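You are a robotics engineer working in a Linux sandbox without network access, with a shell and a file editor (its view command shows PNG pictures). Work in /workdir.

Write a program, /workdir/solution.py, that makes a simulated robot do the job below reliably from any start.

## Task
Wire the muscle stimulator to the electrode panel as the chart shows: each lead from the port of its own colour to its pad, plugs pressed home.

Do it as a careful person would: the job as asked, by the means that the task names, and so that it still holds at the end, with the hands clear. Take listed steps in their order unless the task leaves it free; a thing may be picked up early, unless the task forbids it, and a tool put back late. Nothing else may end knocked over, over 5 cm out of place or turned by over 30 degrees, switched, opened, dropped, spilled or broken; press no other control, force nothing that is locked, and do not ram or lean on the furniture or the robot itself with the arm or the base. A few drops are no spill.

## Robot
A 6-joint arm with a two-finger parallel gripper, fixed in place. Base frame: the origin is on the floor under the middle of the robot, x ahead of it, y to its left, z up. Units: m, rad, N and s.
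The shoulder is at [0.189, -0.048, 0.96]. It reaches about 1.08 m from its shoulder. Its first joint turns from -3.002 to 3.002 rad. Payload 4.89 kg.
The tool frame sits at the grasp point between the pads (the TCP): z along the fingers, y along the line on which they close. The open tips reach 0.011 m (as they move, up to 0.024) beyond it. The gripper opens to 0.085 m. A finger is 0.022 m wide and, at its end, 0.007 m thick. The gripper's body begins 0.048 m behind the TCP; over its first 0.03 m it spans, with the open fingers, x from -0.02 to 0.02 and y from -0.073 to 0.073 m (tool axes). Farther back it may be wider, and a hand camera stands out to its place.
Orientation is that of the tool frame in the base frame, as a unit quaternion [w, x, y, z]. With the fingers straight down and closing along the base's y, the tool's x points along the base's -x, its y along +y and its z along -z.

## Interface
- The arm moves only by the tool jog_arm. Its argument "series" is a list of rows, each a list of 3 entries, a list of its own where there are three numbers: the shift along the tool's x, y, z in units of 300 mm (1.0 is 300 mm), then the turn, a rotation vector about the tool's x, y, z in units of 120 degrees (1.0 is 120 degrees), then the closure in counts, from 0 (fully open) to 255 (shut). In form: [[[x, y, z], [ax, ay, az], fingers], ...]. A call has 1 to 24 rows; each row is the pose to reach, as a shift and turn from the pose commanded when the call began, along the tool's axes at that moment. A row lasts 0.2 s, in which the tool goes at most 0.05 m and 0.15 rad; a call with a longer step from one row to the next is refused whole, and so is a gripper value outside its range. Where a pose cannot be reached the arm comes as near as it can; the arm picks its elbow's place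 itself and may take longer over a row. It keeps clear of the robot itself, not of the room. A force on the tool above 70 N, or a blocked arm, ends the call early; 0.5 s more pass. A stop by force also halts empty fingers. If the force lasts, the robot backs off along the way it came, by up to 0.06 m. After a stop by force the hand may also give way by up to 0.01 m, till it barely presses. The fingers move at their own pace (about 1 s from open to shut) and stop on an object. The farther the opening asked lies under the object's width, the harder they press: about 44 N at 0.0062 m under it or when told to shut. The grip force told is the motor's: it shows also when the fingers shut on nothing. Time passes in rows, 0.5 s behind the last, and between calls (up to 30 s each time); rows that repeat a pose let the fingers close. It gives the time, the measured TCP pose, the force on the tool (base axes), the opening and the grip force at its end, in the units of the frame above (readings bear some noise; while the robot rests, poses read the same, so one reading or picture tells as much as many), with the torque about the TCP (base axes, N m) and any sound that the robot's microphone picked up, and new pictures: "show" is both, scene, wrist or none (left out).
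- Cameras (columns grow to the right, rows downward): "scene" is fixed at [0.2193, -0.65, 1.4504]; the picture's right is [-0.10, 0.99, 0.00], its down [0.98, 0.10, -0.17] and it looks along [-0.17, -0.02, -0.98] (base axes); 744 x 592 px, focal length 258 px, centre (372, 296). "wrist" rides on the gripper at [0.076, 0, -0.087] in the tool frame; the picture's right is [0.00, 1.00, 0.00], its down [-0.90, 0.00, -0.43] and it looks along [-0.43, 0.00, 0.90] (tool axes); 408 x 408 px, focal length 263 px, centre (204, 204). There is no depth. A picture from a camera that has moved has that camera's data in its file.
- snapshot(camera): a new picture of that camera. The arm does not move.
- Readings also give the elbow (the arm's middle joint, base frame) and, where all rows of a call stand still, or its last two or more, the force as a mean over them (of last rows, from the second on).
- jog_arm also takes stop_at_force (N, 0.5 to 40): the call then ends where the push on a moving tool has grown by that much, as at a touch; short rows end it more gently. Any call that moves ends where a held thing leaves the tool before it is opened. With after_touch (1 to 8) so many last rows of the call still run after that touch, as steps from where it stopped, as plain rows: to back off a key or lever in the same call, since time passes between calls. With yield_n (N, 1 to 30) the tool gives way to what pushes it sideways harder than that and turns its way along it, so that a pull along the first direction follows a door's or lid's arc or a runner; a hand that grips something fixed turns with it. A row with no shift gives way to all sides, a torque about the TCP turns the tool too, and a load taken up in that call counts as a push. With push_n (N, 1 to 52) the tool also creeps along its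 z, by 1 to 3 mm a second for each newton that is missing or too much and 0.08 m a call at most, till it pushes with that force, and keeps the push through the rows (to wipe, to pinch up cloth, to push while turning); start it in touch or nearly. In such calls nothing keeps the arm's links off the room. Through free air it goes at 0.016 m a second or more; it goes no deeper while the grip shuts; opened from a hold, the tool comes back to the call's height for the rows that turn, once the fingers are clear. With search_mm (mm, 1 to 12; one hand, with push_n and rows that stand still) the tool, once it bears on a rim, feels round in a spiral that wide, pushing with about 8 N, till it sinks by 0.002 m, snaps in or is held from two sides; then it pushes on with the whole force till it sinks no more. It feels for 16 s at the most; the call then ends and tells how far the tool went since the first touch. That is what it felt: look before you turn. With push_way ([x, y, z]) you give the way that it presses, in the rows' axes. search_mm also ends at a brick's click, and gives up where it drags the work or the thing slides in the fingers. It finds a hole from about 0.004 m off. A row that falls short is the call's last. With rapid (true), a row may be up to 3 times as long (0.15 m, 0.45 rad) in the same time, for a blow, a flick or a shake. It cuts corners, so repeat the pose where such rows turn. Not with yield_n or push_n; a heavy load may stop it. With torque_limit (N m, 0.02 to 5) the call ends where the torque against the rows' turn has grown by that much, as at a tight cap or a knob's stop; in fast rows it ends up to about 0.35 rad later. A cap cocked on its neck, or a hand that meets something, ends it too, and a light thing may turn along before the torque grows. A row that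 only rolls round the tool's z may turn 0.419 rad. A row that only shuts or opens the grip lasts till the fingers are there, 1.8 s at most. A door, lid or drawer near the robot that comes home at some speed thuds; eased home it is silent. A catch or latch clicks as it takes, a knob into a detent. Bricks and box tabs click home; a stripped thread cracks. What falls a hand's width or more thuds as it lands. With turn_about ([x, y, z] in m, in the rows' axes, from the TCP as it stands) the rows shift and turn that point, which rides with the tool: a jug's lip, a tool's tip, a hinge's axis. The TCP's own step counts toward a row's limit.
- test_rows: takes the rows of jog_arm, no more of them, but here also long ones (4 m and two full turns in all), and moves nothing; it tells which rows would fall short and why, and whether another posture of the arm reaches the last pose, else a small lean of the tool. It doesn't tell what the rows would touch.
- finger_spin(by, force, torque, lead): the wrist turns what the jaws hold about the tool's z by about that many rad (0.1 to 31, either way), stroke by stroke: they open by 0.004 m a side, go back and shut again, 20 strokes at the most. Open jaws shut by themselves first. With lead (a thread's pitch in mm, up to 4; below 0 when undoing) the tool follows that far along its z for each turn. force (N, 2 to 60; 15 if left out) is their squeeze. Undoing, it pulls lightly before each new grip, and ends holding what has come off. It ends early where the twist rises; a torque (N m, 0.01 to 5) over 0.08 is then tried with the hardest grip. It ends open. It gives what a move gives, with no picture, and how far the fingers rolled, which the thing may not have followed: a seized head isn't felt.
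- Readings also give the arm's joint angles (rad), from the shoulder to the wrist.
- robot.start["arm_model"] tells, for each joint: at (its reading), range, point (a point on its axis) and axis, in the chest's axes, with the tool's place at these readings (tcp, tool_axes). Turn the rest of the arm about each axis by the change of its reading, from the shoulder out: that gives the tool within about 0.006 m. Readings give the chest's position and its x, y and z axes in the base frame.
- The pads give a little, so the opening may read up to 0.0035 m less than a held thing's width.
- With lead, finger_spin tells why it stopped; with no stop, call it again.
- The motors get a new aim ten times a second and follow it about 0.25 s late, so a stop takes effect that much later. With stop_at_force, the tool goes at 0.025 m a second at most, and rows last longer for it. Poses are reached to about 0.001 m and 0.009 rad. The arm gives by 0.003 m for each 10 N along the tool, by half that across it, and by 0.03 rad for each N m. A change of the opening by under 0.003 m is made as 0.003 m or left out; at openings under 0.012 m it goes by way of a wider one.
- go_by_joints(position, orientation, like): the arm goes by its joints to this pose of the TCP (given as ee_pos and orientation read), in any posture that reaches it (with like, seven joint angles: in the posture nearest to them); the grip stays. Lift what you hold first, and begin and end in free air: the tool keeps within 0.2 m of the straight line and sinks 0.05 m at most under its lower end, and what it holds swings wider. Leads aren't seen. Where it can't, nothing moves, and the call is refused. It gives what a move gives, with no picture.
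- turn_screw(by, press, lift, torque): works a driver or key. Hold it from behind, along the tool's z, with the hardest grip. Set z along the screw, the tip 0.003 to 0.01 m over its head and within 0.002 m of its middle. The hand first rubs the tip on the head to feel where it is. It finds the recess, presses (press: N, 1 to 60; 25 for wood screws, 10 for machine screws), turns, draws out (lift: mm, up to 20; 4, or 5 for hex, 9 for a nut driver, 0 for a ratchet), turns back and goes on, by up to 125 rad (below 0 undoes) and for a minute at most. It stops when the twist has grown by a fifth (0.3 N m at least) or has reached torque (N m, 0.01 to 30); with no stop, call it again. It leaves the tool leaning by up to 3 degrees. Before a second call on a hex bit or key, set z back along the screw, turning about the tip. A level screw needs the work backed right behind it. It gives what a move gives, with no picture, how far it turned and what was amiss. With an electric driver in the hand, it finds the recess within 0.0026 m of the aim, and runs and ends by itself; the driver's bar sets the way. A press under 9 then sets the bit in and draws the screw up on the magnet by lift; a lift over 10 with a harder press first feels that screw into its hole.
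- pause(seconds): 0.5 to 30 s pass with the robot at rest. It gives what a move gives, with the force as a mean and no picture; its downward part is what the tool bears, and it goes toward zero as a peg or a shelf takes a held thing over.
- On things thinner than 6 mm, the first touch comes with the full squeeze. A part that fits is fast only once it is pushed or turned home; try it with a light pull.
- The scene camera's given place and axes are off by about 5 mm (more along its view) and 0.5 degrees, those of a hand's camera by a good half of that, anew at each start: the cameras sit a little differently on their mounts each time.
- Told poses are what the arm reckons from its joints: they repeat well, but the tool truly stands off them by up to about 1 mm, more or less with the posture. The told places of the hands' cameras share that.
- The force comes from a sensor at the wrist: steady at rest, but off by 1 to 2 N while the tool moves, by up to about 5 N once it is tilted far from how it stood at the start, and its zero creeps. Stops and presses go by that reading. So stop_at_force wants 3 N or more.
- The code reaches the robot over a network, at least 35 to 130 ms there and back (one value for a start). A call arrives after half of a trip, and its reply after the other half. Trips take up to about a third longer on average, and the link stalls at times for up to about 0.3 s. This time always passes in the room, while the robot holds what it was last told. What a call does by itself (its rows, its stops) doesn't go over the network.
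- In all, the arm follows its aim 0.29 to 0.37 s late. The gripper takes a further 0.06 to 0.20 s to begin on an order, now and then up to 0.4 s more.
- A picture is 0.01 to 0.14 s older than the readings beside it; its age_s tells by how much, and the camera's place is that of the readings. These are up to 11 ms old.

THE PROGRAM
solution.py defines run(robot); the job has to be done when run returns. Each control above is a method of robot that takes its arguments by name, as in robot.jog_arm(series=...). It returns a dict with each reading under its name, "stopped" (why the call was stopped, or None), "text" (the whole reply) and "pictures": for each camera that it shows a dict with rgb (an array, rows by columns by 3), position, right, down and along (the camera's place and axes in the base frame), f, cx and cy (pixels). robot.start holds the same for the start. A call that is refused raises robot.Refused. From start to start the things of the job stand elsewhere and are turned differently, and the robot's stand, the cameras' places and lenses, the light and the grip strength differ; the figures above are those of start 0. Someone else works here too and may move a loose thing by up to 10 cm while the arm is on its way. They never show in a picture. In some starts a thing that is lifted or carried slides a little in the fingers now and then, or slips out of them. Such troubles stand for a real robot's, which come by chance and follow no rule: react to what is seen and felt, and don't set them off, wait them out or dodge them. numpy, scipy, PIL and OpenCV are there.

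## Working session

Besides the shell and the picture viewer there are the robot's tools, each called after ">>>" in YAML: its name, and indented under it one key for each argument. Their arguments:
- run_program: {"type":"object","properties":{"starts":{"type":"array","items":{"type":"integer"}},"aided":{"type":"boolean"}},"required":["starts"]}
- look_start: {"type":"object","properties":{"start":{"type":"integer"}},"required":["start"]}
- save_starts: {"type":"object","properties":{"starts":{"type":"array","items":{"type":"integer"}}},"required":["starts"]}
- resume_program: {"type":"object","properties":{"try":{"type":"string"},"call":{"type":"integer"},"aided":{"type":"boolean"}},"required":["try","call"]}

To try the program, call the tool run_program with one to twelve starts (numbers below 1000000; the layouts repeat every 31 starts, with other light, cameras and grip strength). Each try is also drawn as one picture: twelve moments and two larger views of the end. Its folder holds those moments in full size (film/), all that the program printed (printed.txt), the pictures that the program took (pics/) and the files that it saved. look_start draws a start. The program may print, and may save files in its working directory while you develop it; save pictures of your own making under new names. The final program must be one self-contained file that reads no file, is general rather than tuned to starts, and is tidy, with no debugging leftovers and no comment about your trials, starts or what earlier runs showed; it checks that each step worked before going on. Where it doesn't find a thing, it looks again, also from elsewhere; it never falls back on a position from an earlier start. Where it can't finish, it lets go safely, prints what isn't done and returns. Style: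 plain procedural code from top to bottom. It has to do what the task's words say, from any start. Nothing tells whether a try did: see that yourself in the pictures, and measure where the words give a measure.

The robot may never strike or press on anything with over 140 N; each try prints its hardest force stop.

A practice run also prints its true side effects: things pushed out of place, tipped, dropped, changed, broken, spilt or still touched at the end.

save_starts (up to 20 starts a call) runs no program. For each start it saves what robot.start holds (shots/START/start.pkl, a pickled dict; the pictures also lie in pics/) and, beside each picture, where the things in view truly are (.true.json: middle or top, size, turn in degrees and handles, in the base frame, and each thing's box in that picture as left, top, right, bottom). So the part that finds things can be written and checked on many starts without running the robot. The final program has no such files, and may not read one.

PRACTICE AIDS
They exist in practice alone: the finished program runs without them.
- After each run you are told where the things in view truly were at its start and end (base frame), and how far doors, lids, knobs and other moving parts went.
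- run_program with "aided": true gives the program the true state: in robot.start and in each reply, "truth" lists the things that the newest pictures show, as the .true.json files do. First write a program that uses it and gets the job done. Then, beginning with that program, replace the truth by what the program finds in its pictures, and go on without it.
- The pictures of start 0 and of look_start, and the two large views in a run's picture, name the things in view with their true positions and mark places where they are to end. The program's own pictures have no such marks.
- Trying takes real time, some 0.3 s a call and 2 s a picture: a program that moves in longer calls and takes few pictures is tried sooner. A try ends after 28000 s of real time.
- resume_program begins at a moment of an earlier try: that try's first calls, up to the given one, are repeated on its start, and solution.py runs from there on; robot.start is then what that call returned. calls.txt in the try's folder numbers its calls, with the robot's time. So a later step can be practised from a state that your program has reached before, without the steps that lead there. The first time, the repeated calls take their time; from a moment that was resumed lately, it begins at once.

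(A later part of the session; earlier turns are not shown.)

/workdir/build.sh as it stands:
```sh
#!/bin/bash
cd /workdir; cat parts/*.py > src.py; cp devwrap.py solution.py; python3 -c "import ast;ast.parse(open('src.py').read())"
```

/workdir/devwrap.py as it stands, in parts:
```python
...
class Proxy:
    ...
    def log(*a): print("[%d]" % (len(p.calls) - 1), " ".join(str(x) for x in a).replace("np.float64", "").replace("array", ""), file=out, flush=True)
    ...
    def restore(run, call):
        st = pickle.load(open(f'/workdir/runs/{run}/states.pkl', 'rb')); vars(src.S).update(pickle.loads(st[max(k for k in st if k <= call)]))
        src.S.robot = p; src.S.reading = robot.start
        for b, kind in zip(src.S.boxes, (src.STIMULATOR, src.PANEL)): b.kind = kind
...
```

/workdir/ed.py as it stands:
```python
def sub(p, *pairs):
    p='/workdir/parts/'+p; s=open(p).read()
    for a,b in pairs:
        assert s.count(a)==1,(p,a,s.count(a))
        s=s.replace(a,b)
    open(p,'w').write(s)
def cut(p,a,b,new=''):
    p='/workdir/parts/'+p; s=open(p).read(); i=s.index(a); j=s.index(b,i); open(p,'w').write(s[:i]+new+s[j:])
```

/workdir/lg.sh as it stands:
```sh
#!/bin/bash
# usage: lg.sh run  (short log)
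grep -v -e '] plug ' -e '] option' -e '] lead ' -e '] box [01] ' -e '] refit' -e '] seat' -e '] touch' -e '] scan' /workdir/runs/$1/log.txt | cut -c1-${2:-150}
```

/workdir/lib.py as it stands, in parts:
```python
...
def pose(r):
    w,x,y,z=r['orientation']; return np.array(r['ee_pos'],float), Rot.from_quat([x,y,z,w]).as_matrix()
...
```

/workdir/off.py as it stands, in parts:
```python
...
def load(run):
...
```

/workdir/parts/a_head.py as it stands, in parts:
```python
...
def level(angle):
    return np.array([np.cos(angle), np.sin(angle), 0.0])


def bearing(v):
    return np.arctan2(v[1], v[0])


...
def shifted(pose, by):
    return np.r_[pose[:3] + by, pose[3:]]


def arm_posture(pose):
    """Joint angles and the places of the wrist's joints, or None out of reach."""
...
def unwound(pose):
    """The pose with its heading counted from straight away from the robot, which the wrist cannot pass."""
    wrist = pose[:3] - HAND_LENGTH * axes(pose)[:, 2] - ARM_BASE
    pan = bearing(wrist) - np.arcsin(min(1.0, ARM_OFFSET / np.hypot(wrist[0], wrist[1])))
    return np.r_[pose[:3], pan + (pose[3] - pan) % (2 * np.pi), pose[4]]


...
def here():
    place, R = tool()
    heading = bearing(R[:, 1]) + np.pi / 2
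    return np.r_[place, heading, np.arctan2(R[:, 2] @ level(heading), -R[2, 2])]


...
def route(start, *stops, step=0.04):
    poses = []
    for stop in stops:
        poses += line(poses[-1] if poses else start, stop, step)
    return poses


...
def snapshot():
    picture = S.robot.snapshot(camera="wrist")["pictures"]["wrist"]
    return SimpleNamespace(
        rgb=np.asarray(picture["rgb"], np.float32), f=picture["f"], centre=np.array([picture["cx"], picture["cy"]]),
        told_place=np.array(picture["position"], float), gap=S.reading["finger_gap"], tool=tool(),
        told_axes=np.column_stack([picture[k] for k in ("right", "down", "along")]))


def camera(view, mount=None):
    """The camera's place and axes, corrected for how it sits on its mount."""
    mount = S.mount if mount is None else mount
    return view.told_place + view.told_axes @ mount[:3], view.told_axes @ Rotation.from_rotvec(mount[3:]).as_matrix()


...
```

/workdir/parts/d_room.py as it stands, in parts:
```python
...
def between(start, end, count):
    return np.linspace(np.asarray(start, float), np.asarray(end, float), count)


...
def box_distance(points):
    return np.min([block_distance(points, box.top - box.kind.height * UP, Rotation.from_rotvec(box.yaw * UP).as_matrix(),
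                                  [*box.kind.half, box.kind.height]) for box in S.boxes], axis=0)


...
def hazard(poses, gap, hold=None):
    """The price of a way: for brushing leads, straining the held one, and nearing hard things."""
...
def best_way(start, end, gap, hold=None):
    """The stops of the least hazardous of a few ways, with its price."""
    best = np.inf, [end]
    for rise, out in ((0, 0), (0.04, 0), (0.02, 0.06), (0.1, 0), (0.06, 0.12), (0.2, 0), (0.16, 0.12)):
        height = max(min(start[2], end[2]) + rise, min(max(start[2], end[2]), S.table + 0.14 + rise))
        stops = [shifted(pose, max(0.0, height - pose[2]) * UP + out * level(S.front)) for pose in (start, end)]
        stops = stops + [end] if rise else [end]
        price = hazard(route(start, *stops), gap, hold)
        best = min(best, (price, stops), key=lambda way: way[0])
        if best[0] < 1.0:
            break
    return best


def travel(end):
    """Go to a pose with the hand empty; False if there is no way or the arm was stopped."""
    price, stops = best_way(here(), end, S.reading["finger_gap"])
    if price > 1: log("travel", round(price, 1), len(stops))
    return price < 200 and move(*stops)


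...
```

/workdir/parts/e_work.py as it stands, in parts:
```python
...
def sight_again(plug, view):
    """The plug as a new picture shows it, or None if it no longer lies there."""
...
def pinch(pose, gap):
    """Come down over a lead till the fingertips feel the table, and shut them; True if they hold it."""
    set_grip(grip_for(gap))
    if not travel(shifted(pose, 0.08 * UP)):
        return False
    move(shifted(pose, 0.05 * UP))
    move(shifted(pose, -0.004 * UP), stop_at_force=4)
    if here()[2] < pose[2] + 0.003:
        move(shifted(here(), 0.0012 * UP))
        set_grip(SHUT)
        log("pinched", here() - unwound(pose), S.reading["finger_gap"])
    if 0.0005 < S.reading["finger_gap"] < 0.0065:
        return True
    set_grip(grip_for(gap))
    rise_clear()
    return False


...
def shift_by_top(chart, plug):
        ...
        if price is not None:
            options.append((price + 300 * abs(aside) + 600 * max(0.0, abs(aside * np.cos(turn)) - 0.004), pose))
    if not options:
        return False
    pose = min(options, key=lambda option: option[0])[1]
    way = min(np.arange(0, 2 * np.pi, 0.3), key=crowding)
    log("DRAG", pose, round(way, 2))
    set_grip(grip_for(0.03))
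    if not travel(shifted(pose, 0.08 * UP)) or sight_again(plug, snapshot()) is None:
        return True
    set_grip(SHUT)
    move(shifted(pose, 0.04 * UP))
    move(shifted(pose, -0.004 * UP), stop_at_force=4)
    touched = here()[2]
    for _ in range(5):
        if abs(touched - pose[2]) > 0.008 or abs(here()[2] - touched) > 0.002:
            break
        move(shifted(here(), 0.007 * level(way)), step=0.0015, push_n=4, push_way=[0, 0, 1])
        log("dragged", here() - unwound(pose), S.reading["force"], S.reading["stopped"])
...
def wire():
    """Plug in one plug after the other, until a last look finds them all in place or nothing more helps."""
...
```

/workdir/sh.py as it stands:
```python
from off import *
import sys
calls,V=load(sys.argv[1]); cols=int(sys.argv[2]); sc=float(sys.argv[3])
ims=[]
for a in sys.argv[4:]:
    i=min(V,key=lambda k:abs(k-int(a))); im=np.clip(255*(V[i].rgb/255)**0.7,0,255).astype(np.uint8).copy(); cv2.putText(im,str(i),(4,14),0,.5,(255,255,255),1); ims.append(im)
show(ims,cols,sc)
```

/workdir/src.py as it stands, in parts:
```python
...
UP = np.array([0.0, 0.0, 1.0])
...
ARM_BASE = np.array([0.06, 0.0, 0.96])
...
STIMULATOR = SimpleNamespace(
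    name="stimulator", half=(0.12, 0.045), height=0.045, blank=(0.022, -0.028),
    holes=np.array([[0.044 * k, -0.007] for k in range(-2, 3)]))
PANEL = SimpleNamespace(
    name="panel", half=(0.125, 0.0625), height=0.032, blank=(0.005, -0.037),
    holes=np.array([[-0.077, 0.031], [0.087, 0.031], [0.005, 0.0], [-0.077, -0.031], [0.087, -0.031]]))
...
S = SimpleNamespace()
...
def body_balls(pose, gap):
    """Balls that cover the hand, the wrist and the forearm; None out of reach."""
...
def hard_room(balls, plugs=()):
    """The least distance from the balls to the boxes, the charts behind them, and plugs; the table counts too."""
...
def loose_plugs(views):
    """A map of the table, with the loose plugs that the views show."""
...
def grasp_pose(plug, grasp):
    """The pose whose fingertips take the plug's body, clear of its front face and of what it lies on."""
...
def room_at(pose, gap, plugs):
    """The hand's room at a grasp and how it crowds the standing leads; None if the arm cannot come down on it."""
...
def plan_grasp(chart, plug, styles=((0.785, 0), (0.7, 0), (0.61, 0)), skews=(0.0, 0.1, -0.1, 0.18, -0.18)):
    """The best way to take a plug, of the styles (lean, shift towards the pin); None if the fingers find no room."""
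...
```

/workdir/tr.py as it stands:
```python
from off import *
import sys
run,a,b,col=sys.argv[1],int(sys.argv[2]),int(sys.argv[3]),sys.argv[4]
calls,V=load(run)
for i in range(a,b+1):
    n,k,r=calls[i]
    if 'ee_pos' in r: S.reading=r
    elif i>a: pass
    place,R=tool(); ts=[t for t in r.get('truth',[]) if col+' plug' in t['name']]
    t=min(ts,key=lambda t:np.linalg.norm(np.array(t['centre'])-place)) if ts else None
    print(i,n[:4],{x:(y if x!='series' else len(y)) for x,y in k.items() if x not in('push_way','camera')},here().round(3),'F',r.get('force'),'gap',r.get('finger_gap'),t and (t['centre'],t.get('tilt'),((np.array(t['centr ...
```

```bash
cd /workdir && ./lg.sh 032_start103 170 | grep -v -e collar -e loaded | awk -F'[][]' '$2>=20'
```

```text
[24] felt 0.7398 [-1.6, 0.9, 5.5]
[26] mount [ 0.0003 -0.0019  0.0023 -0.0041  0.0007  0.0012] 0.7398658316852788 0.11941152128102787
[28] PRINT chart: port 1 to pad D, port 2 to pad C, port 3 to pad A, port 4 to pad E, port 5 to pad B
[37] CHOICE 4 (0, 4) None
[39] TILT [ 0.9019 -0.4866  0.7499] -0.0 (([ 0.9031, -0.4873,  0.7475]), (0.02), (0.36), (0.11))
[39] shift namespace(lean=0.35, along=0, gap=(0.027), skew=0.0, lift=0.0022, price=(3.830026280242075))
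[40] travel inf 1
[49] CHOICE 4 (0, 4) None
[51] TILT [ 0.9025 -0.4868  0.7481] 0.0 (([ 0.9029, -0.487 ,  0.7474]), (0.02), (0.34), (0.12))
[51] shift namespace(lean=0.35, along=0, gap=(0.027), skew=0.0, lift=0.0022, price=(4.306501598858708))
[52] travel inf 1
[61] CHOICE 2 (0, 2) (0.785, (0.027), 0.0, 0.0022, (0.0))
[70] gap 0.0137 25.7 [-0.8, -0.1, 0.6]
[71] approach -6.5 turn 0.0 run-up 0.0 2
[74] hover [-0.     -0.0013  0.    ] slide 0.0005 0.13 [-0.004   0.      0.0239]
[77] probe 0 0 0.0056 [-5.2, 2.6, 10.9]
[78] pushed 0.0005 True [-8.1, 3.6, 22.5] 0.0137
[86] home 0.0004 [-2.3, 2.4, 6.0] 0.0073
[93] CHOICE 2 (1, 0) (0.785, (0.027), 0.0, 0.0052, (1.5))
[102] gap 0.0137 26.0 [1.6, 1.4, 2.0]
[103] approach 0.2 turn 0.0 run-up 0.0 2
[105] hover [-0.0002 -0.0012  0.    ] slide 0.001 0.14 [-0.0061  0.      0.0266]
[108] probe 0 0 0.0061 [-3.0, 2.3, 13.1]
[109] pushed 0.0011 True [-4.4, 3.3, 22.3] 0.0137
[117] home 0.0001 [-1.7, 1.9, 5.8] 0.0076
[128] CHOICE 4 (0, 4) None
[130] TILT [ 0.9028 -0.487   0.7474] -0.0 (([ 0.903 , -0.4871,  0.7476]), (0.02), (0.34), (0.11))
[130] pinch inf None
[130] shift namespace(lean=0.35, along=0, gap=(0.027), skew=0.0, lift=0.0022, price=(10.403403404893403))
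[139] CHOICE 4 (0, 4) None
[141] TILT [ 0.9023 -0.4868  0.7488] 0.0 (([ 0.9033, -0.4873,  0.7477]), (0.02), (0.34), (0.12))
[141] pinch inf None
[141] shift namespace(lean=0.35, along=0, gap=(0.027), skew=0.0, lift=0.0022, price=(9.871407571621058))
[150] CHOICE 4 (1, 1) (0.785, (0.027), 0.0, 0.0022, (0.0))
[152] TILT [ 0.4507 -0.402   0.7471] -0.0 (([ 0.4497, -0.4019,  0.7471]), (0.0), (-0.15), (0.12))
[163] gap 0.0137 25.4 [0.7, 2.0, 1.7]
[164] approach -6.5 turn 0.0 run-up 0.0 2
[167] hover [-0.0004 -0.0006  0.    ] slide 0.0015 0.14 [-0.0046  0.      0.0247]
[170] probe 0 0 0.0062 [-4.7, 1.7, 11.8]
[171] pushed 0.0012 True [-5.3, 3.6, 23.0] 0.0137
[179] home -0.0003 [-1.2, 1.8, 6.1] 0.0076
[186] CHOICE 4 (0, 4) None
[186] shift None
[186] pinch 9.1 [ 0.6027 -0.4598  0.767   6.0429  0.3   ]
[186] DRAG [ 0.7334 -0.4516  0.7779 10.9053  0.    ] 1.5
[187] travel 1.2 3
[196] CHOICE 4 (0, 4) None
[198] TILT [ 0.7326 -0.4595  0.7477] -0.01 (([ 0.7331, -0.4592,  0.7472]), (0.0), (0.25), (0.13))
[198] shift None
[198] pinch 9.9 [ 0.5906 -0.4585  0.767   6.8403  0.3   ]
[198] DRAG [ 0.7338 -0.4513  0.7782 10.9027  0.    ] 1.5
[199] travel 1.2 3
[208] CHOICE 4 (0, 4) None
[210] TILT [ 0.7326 -0.4596  0.7469] -0.0 (([ 0.7329, -0.4592,  0.7472]), (0.0), (0.31), (0.13))
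[210] pinch 10.1 [ 0.5904 -0.4587  0.767   6.8462  0.3   ]
[210] DRAG [ 0.7336 -0.4512  0.7782 10.9086  0.    ] 1.5
[211] travel 1.2 3
[218] travel 2.1 1
[220] CHOICE 4 (0, 4) None
[222] TILT [ 0.7323 -0.4593  0.7477] -0.01 (([ 0.7328, -0.4594,  0.7472]), (0.01), (0.3), (0.13))
[222] pinch 10.3 [ 0.5904 -0.4585  0.767   6.8399  0.3   ]
[222] DRAG [ 0.7335 -0.4514  0.7782 10.9023  0.    ] 1.5
[223] travel 1.2 3
[232] CHOICE 4 (0, 4) None
[234] TILT [ 0.7325 -0.4595  0.7476] -0.01 (([ 0.7328, -0.4595,  0.7471]), (0.0), (0.3), (0.13))
[234] DRAG [ 0.7336 -0.4515  0.7781 10.8964  0.    ] 1.5
[235] travel 1.2 3
[244] CHOICE 4 (0, 4) None
[246] TILT [ 0.7325 -0.4594  0.7473] -0.0 (([ 0.7328, -0.4593,  0.7472]), (0.01), (0.31), (0.12))
[246] DRAG [ 0.7336 -0.4513  0.7782 10.9016  0.    ] 1.5
[247] travel 1.2 3
[256] CHOICE 4 (0, 4) None
[258] TILT [ 0.7323 -0.4597  0.7477] -0.01 (([ 0.7327, -0.4597,  0.7472]), (-0.0), (0.31), (0.13))
[258] shift None
[258] pinch 9.1 [ 0.6027 -0.4598  0.767   6.0371  0.3   ]
[258] DRAG [ 0.7334 -0.4517  0.7782 10.8995  0.    ] 1.5
[259] travel 1.2 3
[268] CHOICE 4 (0, 4) None
[270] TILT [ 0.7324 -0.4596  0.7472] -0.0 (([ 0.7328, -0.4593,  0.7473]), (0.0), (0.27), (0.13))
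[270] shift None
[270] pinch 9.5 [ 0.603  -0.4597  0.767   6.044   0.3   ]
[270] DRAG [ 0.7335 -0.4513  0.7783 10.9064  0.    ] 1.5
[271] travel 1.2 3
[280] CHOICE 1 (0, 1) (0.785, (0.027), 0.0, 0.0022, (0.0))
[291] gap 0.0137 26.0 [-0.9, 0.2, 1.0]
[292] approach -5.4 turn 0.0 run-up 0.0 2
[295] hover [-0.0002 -0.0015  0.    ] slide 0.0 0.14 [-0.0028  0.      0.0247]
[298] probe 0 0 0.0106 [-2.2, 2.1, 13.5]
[301] probe 3 0 0.0064 [-3.1, 2.2, 13.3]
[302] pushed 0.003 False [-2.8, 2.9, 21.1] 0.0137
[304] sideways 0.0004 [-6.7, 2.9, 2.5]
[312] home 0.0009 [-2.6, 3.1, 7.0] 0.0073
[319] CHOICE 1 (1, 2) (0.61, (0.027), 0.0, 0.0022, (1.4))
[330] gap 0.0137 26.0 [0.7, 1.4, 1.6]
[331] approach 0.3 turn 0.0 run-up 0.0 2
[334] hover [ 0.     -0.0014  0.    ] slide 0.001 0.13 [-0.002   0.      0.0245]
[337] probe 0 0 0.0066 [-5.0, 4.4, 12.4]
[338] pushed 0.0016 True [-5.9, 4.9, 21.9] 0.0137
[346] home -0.0004 [-1.7, 1.1, 6.5] 0.0076
[353] CHOICE 3 (0, 3) (0.785, (0.027), 0.0, 0.0022, (0.0))
[353] travel 3.0 3
[356] travel 3.1 3
[364] gap 0.0137 25.4 [-0.6, 0.0, 0.7]
[365] approach -3.3 turn 0.0 run-up 0.0 2
[368] hover [ 0.0001 -0.0008  0.    ] slide 0.001 0.15 [-0.0038  0.      0.0244]
[371] probe 0 0 0.0074 [-2.9, 2.3, 12.3]
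[372] pushed 0.0051 False [-4.1, 2.4, 22.6] 0.014
[374] sideways 0.0005 [-8.4, 1.8, 2.3]
[382] home 0.0007 [-1.8, 2.9, 5.9] 0.0073
[389] CHOICE 3 (1, 4) (0.785, (0.027), 0.0, 0.0022, (0.0))
[400] gap 0.0137 25.8 [1.1, 1.6, 1.4]
[401] approach 0.2 turn 0.0 run-up 0.0 2
[403] hover [-0.0002 -0.0008  0.    ] slide 0.001 0.13 [-0.0044  0.      0.0242]
[406] probe 0 0 0.0061 [-4.1, 2.0, 11.5]
[407] pushed 0.0013 True [-5.1, 2.6, 22.4] 0.0137
[415] home -0.0001 [-2.1, 1.1, 5.4] 0.0081
[422] CHOICE 0 (0, 0) (0.785, (0.027), 0.0, 0.0022, (0.0))
[434] gap 0.0137 25.9 [-0.9, 0.1, 1.0]
[435] approach -5.5 turn 0.0 run-up 0.0 2
[438] hover [ 0.     -0.0014  0.    ] slide 0.0 0.16 [-0.0043  0.      0.0247]
[441] probe 0 0 0.0058 [-2.3, 2.1, 12.8]
[442] pushed -0.0005 True [-3.9, 3.7, 20.4] 0.0137
[450] home 0.0003 [-2.7, 2.6, 6.9] 0.0073
[457] CHOICE 0 (1, 3) (0.785, (0.027), 0.0, 0.0022, (0.6))
[457] travel 1.4 3
[468] gap 0.014 25.6 [0.6, 0.9, 3.0]
[469] approach 3.5 turn 0.0 run-up 0.04 2
[471] hover False slide 0.001 0.16 [-0.0037  0.      0.0252]
[473] swept [ 0.     -0.0003 -0.0007 -0.0065 -0.006 ] [-1.6, 1.8, 1.6] None
[475] probe 0 0 0.0063 [-5.1, 2.3, 12.6]
[476] pushed 0.0026 True [-6.9, 6.0, 23.7] 0.0137
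[484] home 0.0035 [-2.0, 1.3, 9.1] 0.0076
[487] COMB -1 0.0031 [-2.1, 1.7, 3.4]
[494] home 0.0025 [-2.5, 1.4, 6.9] 0.0081
[497] COMB 1 0.0002 [-1.4, 1.0, 1.3]
[504] home 0.0027 [-2.1, 0.3, 7.5] 0.0076
[507] COMB -1 0.0031 [-1.9, 2.3, 3.7]
[514] home 0.0013 [-2.7, 1.2, 8.6] 0.0081
[519] travel 1.0 1
[521] NO CHOICE
[521] PRINT not done: the lead from port 5 to pad B is not plugged in
[521] FILLED 9
[521] real time 985 cpu 81
```

```bash
cd /workdir && python3 sh.py 032_start103 3 1.2 30 33 39 183 186 189 456 471 518; awk -F'[][]' '$2>=186 && $2<=190' runs/032_start103/log.txt | cut -c1-200; python3 tr.py 032_start103 185 194 orange | cut -c1-200
```

```text
[186] plug [(0, ([ 0.8419, -0.3591,  0.7473]), (6.3), (0.0), (0.03), (0.09)), (0, ([ 0.3808, -0.3574,  0.7469]), (3.13), (0.0), (-0.03), (0.09))]
[186] plug [(1, ([ 0.8193, -0.4251,  0.7472]), (5.87), (0.0), (0.13), (0.11)), (1, ([ 0.3834, -0.4265,  0.7474]), (9.05), (0.0), (0.07), (0.07))]
[186] plug [(3, ([ 0.7756, -0.2826,  0.7472]), (6.3), (0.0), (0.17), (0.09)), (3, ([ 0.3139, -0.2846,  0.7478]), (3.13), (0.01), (-0.17), (0.08))]
[186] plug [(4, ([ 0.7326, -0.4595,  0.7469]), (6.19), (-0.0), (0.02), (0.11))]
[186] lead 0 hidden 0.05
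[186] option 0 3.4 namespace(lean=0.785, along=0, gap=(0.027), skew=0.0, lift=0.0022, price=(0.0))
[186] lead 1 hidden 0.06
[186] option 1 -2.0 namespace(lean=0.785, along=0, gap=(0.027), skew=0.0, lift=0.0022, price=(0.0))
[186] lead 3 hidden 0.05
[186] option 3 -1.9 namespace(lean=0.785, along=0, gap=(0.027), skew=0.0, lift=0.0022, price=(0.0))
[186] option 4 -111.3 None
[186] CHOICE 4 (0, 4) None
[186] shift None
[186] pinch 9.1 [ 0.6027 -0.4598  0.767   6.0429  0.3   ]
[186] DRAG [ 0.7334 -0.4516  0.7779 10.9053  0.    ] 1.5
[187] travel 1.2 3
185 jog_ {'series': 7} [ 0.715 -0.51   0.975  1.232  0.225] F [-0.2, 0.6, -0.1] gap 0.0851 None [] 
186 snap {} [ 0.715 -0.51   0.975  1.232  0.225] F None gap None None [] 
187 jog_ {'series': 1} [ 0.715 -0.51   0.974  1.232  0.225] F [-0.1, 0.4, -0.2] gap 0.0305 None [] 
188 jog_ {'series': 20} [ 0.729 -0.414  0.929  3.334  0.084] F [0.0, 0.2, 0.0] gap 0.0305 None [] 
189 jog_ {'series': 14} [ 0.733 -0.451  0.857  4.622 -0.003] F [-0.2, 0.3, 0.4] gap 0.0305 None [] 
190 snap {} [ 0.733 -0.451  0.857  4.622 -0.003] F None gap None None [] 
191 jog_ {'series': 1} [ 0.733 -0.451  0.857  4.622  0.   ] F [-0.1, 0.2, 0.1] gap 0.0851 None [] 
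192 jog_ {'series': 20} [ 0.639 -0.468  1.085  2.486  0.156] F [0.8, 0.4, -0.4] gap 0.0851 None [] 
193 jog_ {'series': 10} [ 0.597 -0.474  1.158  1.532  0.23 ] F [0.5, -0.1, -0.4] gap 0.0851 None [] 
194 snap {} [ 0.597 -0.474  1.158  1.532  0.23 ] F None gap None None [] 
```

View /workdir/v/a.png

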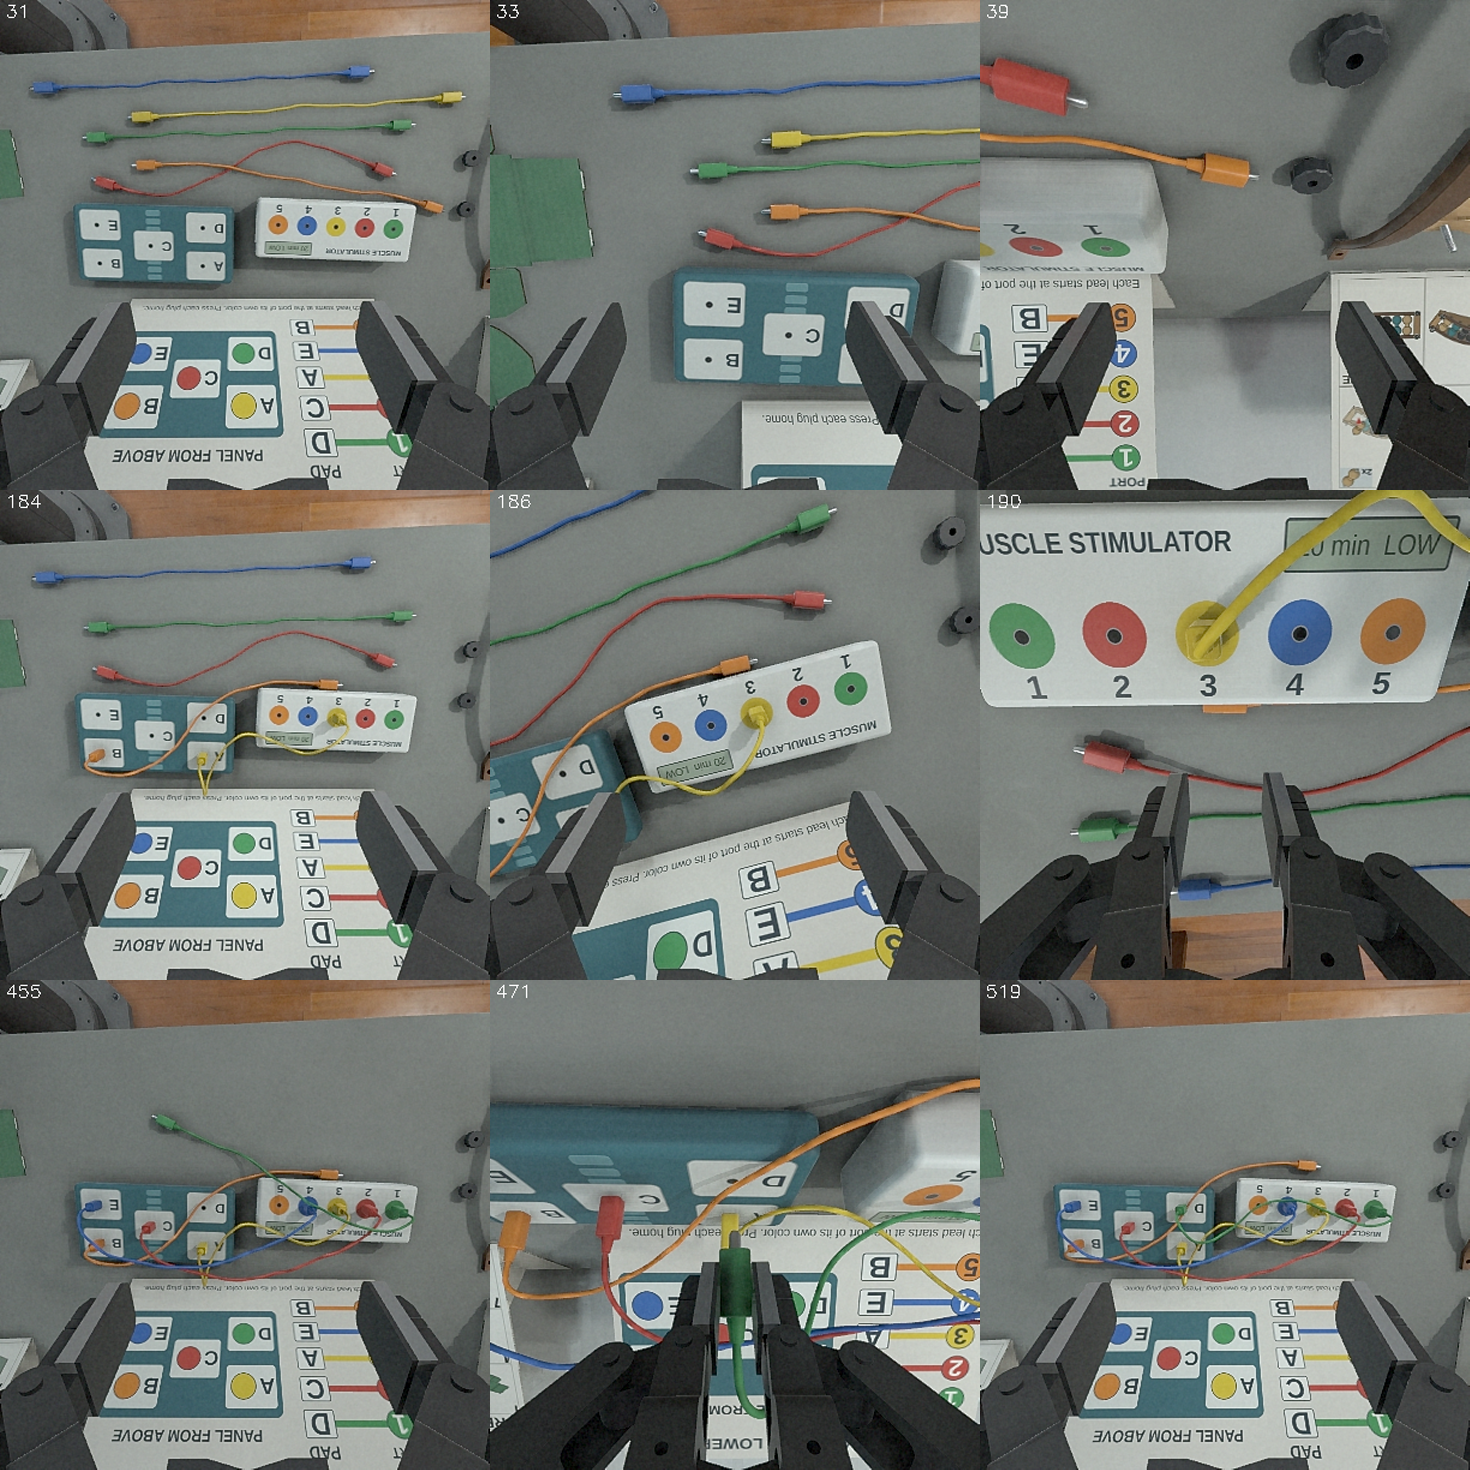

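```bash
cd /workdir && cat > /tmp/tw.py <<'E'
import sys; sys.path.insert(0,'/workdir')
from off import *
run='032_start103'
calls,V=load(run); st=pickle.load(open(f'/workdir/runs/{run}/states.pkl','rb')); print(sorted(st)); s=pickle.loads(st[max(k for k in st if k<=37)]); vars(S).update(s)
for b,k in zip(S.boxes,(STIMULATOR,PANEL)): b.kind=k
src.log=lambda *a:0
ch=loose_plugs([V[i] for i in V if 29<=i<=37]); p=[p for p in ch.plugs if p.colour==4 and p.centre[0]>0.8][0]
S.reading=calls[40][2]; start=here(); print('start',start,unwound(start))
styles = (0.01, 0), (0.01, 0.014), (0.01, -0.014), (0.35, 0), (0.7, 0)
g=plan_grasp(ch,p,styles,(0.0, 0.2, -0.2, np.pi, np.pi + 0.2, np.pi - 0.2)); print(g)
end=shifted(grasp_pose(p,g),0.08*UP); print('end',end,unwound(end))
for q in route(start,end): a=arm_posture(q); print(q,a and a.joints)
print(S.joint_range)
for lean in (0.01,0.35,0.61,0.7,0.785):
  for skew in (0,0.1,-0.1,0.18,-0.18,np.pi):
    gg=SimpleNamespace(lean=lean,along=0,gap=0.027,skew=skew,lift=0.0022); q=grasp_pose(p,gg); b=body_balls(q,0.027)
    print(lean,skew,unwound(q)[3].round(2),b is not None and round(hard_room(b),4),room_at(q,0.027,[]),[arm_posture(q+[0,0,0.08,t,0]) is not None for t in (-.03,.03)])
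E
python3 /tmp/tw.py
```

```text
[28, 40, 52, 88, 119, 130, 141, 181, 190, 202, 214, 226, 238, 250, 262, 274, 314, 348, 384, 417, 452, 516]
start [ 0.9037 -0.4445  0.8545  1.5311 -0.676 ] [ 0.9037 -0.4445  0.8545  1.5311 -0.676 ]
namespace(lean=0.35, along=0, gap=np.float64(0.021), skew=0.0, lift=0.0022, price=np.float64(3.7211610215862976))
end [ 0.8938 -0.4838  0.8514  5.946   0.3499] [ 0.8938 -0.4838  0.8514 -0.3372  0.3499]
[ 0.9032 -0.4467  0.8543  1.4273 -0.619 ] [-0.4892  1.3832  0.2165  1.8365  2.1483  1.1545]
[ 0.9026 -0.4489  0.8542  1.3235 -0.562 ] None
[ 0.9021 -0.451   0.854   1.2197 -0.505 ] None
[ 0.9015 -0.4532  0.8538  1.1159 -0.448 ] None
[ 0.901  -0.4554  0.8536  1.0121 -0.391 ] None
[ 0.9004 -0.4576  0.8535  0.9083 -0.334 ] None
[ 0.8999 -0.4598  0.8533  0.8045 -0.2771] None
[ 0.8993 -0.4619  0.8531  0.7008 -0.2201] None
[ 0.8988 -0.4641  0.853   0.597  -0.1631] None
[ 0.8982 -0.4663  0.8528  0.4932 -0.1061] None
[ 0.8977 -0.4685  0.8526  0.3894 -0.0491] None
[ 0.8971 -0.4707  0.8524  0.2856  0.0079] None
[ 0.8966 -0.4729  0.8523  0.1818  0.0649] None
[ 0.896  -0.475   0.8521  0.078   0.1219] None
[ 0.8955 -0.4772  0.8519 -0.0258  0.1789] None
[ 0.8949 -0.4794  0.8517 -0.1296  0.2359] [-0.6926  1.312   0.2629  1.7755  1.4457  2.5912]
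[ 0.8944 -0.4816  0.8516 -0.2334  0.2929] [-0.6958  1.2303  0.4548  1.9488  1.4416  2.6964]
[ 0.8938 -0.4838  0.8514 -0.3372  0.3499] [-0.6957  1.1808  0.5831  2.0931  1.4502  2.8031]
[[-2.9671  2.9671]
 [-1.6581  1.9548]
 [ 0.0349  2.8623]
 [-1.1519  4.7648]
 [-2.9671  2.9671]
 [-3.0543  3.0543]]
0.01 0 -0.34 False None [False, False]
0.01 0.1 -0.24 False None [False, False]
0.01 -0.1 -0.44 False None [False, False]
0.01 0.18 -0.16 False None [False, False]
0.01 -0.18 -0.52 False None [False, False]
0.01 3.141592653589793 2.8 False None [False, False]
0.35 0 -0.34 0.003 1.4864643535007647 [True, True]
0.35 0.1 -0.24 0.005 0.0 [True, True]
0.35 -0.1 -0.44 0.0014 3.8877905842805025 [True, True]
0.35 0.18 -0.16 0.0067 0.0 [True, True]
0.35 -0.18 -0.52 0.0006 None [True, True]
0.35 3.141592653589793 2.8 False None [False, False]
0.61 0 -0.34 -0.0037 None [True, True]
0.61 0.1 -0.24 -0.0023 None [True, True]
0.61 -0.1 -0.44 -0.0051 None [True, True]
0.61 0.18 -0.16 -0.0023 None [True, True]
0.61 -0.18 -0.52 -0.006 None [True, True]
0.61 3.141592653589793 2.8 False None [False, False]
0.7 0 -0.34 -0.0057 None [True, True]
0.7 0.1 -0.24 -0.0057 None [True, True]
0.7 -0.1 -0.44 -0.0066 None [True, True]
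0.7 0.18 -0.16 -0.0055 None [True, True]
0.7 -0.18 -0.52 -0.0073 None [True, True]
0.7 3.141592653589793 2.8 False None [False, False]
0.785 0 -0.34 -0.0092 None [True, True]
0.785 0.1 -0.24 -0.0085 None [True, True]
0.785 -0.1 -0.44 -0.0092 None [True, True]
0.785 0.18 -0.16 -0.007 None [True, True]
0.785 -0.18 -0.52 -0.0086 None [False, True]
0.785 3.141592653589793 2.8 False None [False, False]
```

```bash
cd /workdir && python3 - <<'E'
from ed import *
sub('d_room.py',
("""        if best[0] < 1.0:
            break
    return best
""","""        if best[0] < 1.0:
            break
    if best[0] > 200:
        stops = [shifted(pose, 0.1 * UP - 0.15 * level(bearing(pose[:3] - ARM_BASE))) for pose in (start, end)] + [end]
        best = min(best, (hazard(route(start, *stops), gap, hold), stops), key=lambda way: way[0])
    return best
"""),
('''"""The stops of the least hazardous of a few ways, with its price."""''','''"""The stops of the least hazardous of a few ways, with its price; at need, one that draws the arm in."""'''))
sub('e_work.py',
("""    if not travel(shifted(pose, 0.08 * UP)) or sight_again(plug, snapshot()) is None:
        return True
""","""    if not travel(shifted(pose, 0.08 * UP)):
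        return False
    view = snapshot()
    if box_distance(between(plug.centre, camera(view)[0], 40)).min() > 0.004 and sight_again(plug, view) is None:
        S.missed.append(plug)
        return True
"""))
E
./build.sh; cat > exp_on.py <<'E'
restore("032_start103", 181); wire(); log("FILLED", len(S.filled))
E
```

```text
(no output)
```

>>> resume_program:
  try: "032_start103"
  call: 181
  aided: true

```text
start 103: the program ran to its end; ended at 792 s after 302 calls; force stops 0; side effects: none; picture: runs/033_start103/film.png
truly, at the start (base frame, m): blue lead middle [0.544, -0.285, 0.743]; blue plug middle [0.776, -0.284, 0.747], turned -158.0 degrees; blue plug middle [0.313, -0.285, 0.747], turned 159.0 degrees; yellow lead middle [0.683, -0.328, 0.743]; yellow plug middle [0.914, -0.325, 0.747], turned 161.0 degrees; yellow plug middle [0.451, -0.332, 0.747], turned 179.0 degrees; green lead middle [0.611, -0.359, 0.743]; green plug middle [0.843, -0.361, 0.747], turned -150.0 degrees; green plug middle [0.379, -0.358, 0.747], turned 167.0 degrees; orange lead middle [0.677, -0.436, 0.744]; orange plug middle [0.902, -0.488, 0.747], turned 172.0 degrees; orange plug middle [0.449, -0.402, 0.747], turned 160.0 degrees; red lead middle [0.601, -0.413, 0.743]; red plug middle [0.819, -0.426, 0.747], turned -158.0 degrees; red plug middle [0.382, -0.427, 0.747], turned -133.0 degrees; green mailer left inner wall middle [0.214, -0.391, 0.741], turned to 0.0 degrees (shut 90.0, open 0.0)
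truly, at the end (base frame, m): blue lead middle [0.52, -0.529, 0.864]; blue plug middle [0.692, -0.503, 0.799], turned -93.0 degrees; blue plug middle [0.369, -0.489, 0.786], turned 86.0 degrees; yellow lead middle [0.607, -0.556, 0.81]; yellow plug middle [0.737, -0.507, 0.799], turned -93.0 degrees; yellow plug middle [0.528, -0.563, 0.786], turned 87.0 degrees; green lead middle [0.668, -0.51, 0.822]; green plug middle [0.824, -0.515, 0.799], turned -93.0 degrees; green plug middle [0.533, -0.501, 0.786], turned 86.0 degrees; orange lead middle [0.526, -0.579, 0.836]; orange plug middle [0.649, -0.5, 0.799], turned -3.0 degrees; orange plug middle [0.364, -0.551, 0.786], turned 88.0 degrees; red lead middle [0.606, -0.522, 0.853]; red plug middle [0.78, -0.511, 0.799], turned -93.0 degrees; red plug middle [0.448, -0.526, 0.786], turned 87.0 degrees; back electrode panel middle [0.453, -0.526, 0.756], turned 176.0 degrees
truly, parts that move: green mailer left inner wall turns from 90 (shut) to 0 (open) degrees: 0 at the start, 0 to 0 on the way, 0 at the end
```

```bash
cd /workdir && rm exp_on.py; python3 res.py 033; ./lg.sh 033_start103 150 | head -20
```

```text
033_start103 [302] real time 524 cpu 33 | grip ['25.8'] | run-ups ['0.015'] | extra probes 0 | home 0.0..0.5
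     5:shift 5:pinch  5:DRAG 24:shift 24:pinch  24:DRAG
[5] CHOICE 4 (0, 4) None
[5] shift None
[5] pinch 9.4 [ 0.6029 -0.4596  0.767   6.0469  0.3   ]
[5] DRAG [ 0.7335 -0.4514  0.7779 10.9093  0.    ] 1.5
[6] travel 1.2 3
[13] dragged [0.0007 0.0071 0.0011 0.     0.0043] [-0.6, -0.4, 5.8] None
[14] dragged [ 0.0012  0.0143 -0.0007  0.     -0.0012] [0.3, 0.1, 1.8] None
[15] dragged [ 0.0014  0.021  -0.0085  0.     -0.0016] [0.1, 0.1, -0.2] None
[20] travel 1.3 1
[22] CHOICE 4 (0, 4) None
[24] TILT [ 0.7334 -0.4496  0.7469] -0.0 (([ 0.7339, -0.4495,  0.7469]), (0.0), (0.32), (0.11))
[24] shift None
[24] pinch 9.4 [ 0.6006 -0.4556  0.7649  6.0605  0.    ]
[24] DRAG [ 0.7339 -0.4495  0.7779  7.7312  0.    ] 1.5
[31] dragged [ 0.0005  0.0064 -0.0003  0.0011 -0.0013] [-0.4, -2.2, 3.3] None
[32] dragged [ 0.0007  0.0132 -0.0005  0.0011 -0.0013] [-0.4, -2.2, 5.2] None
[33] dragged [ 0.0005  0.0201 -0.0005  0.0011 -0.0013] [0.2, -2.3, 3.7] None
[34] dragged [ 0.0013  0.0273 -0.0003  0.0011  0.001 ] [-0.1, -2.4, 4.0] None
[35] dragged [ 0.0019  0.035  -0.0004  0.0011 -0.0027] [-0.4, -2.2, 2.8] None
[41] CHOICE 4 (0, 4) (0.61, (0.021), 0.0, 0.0052, (3.5))
```

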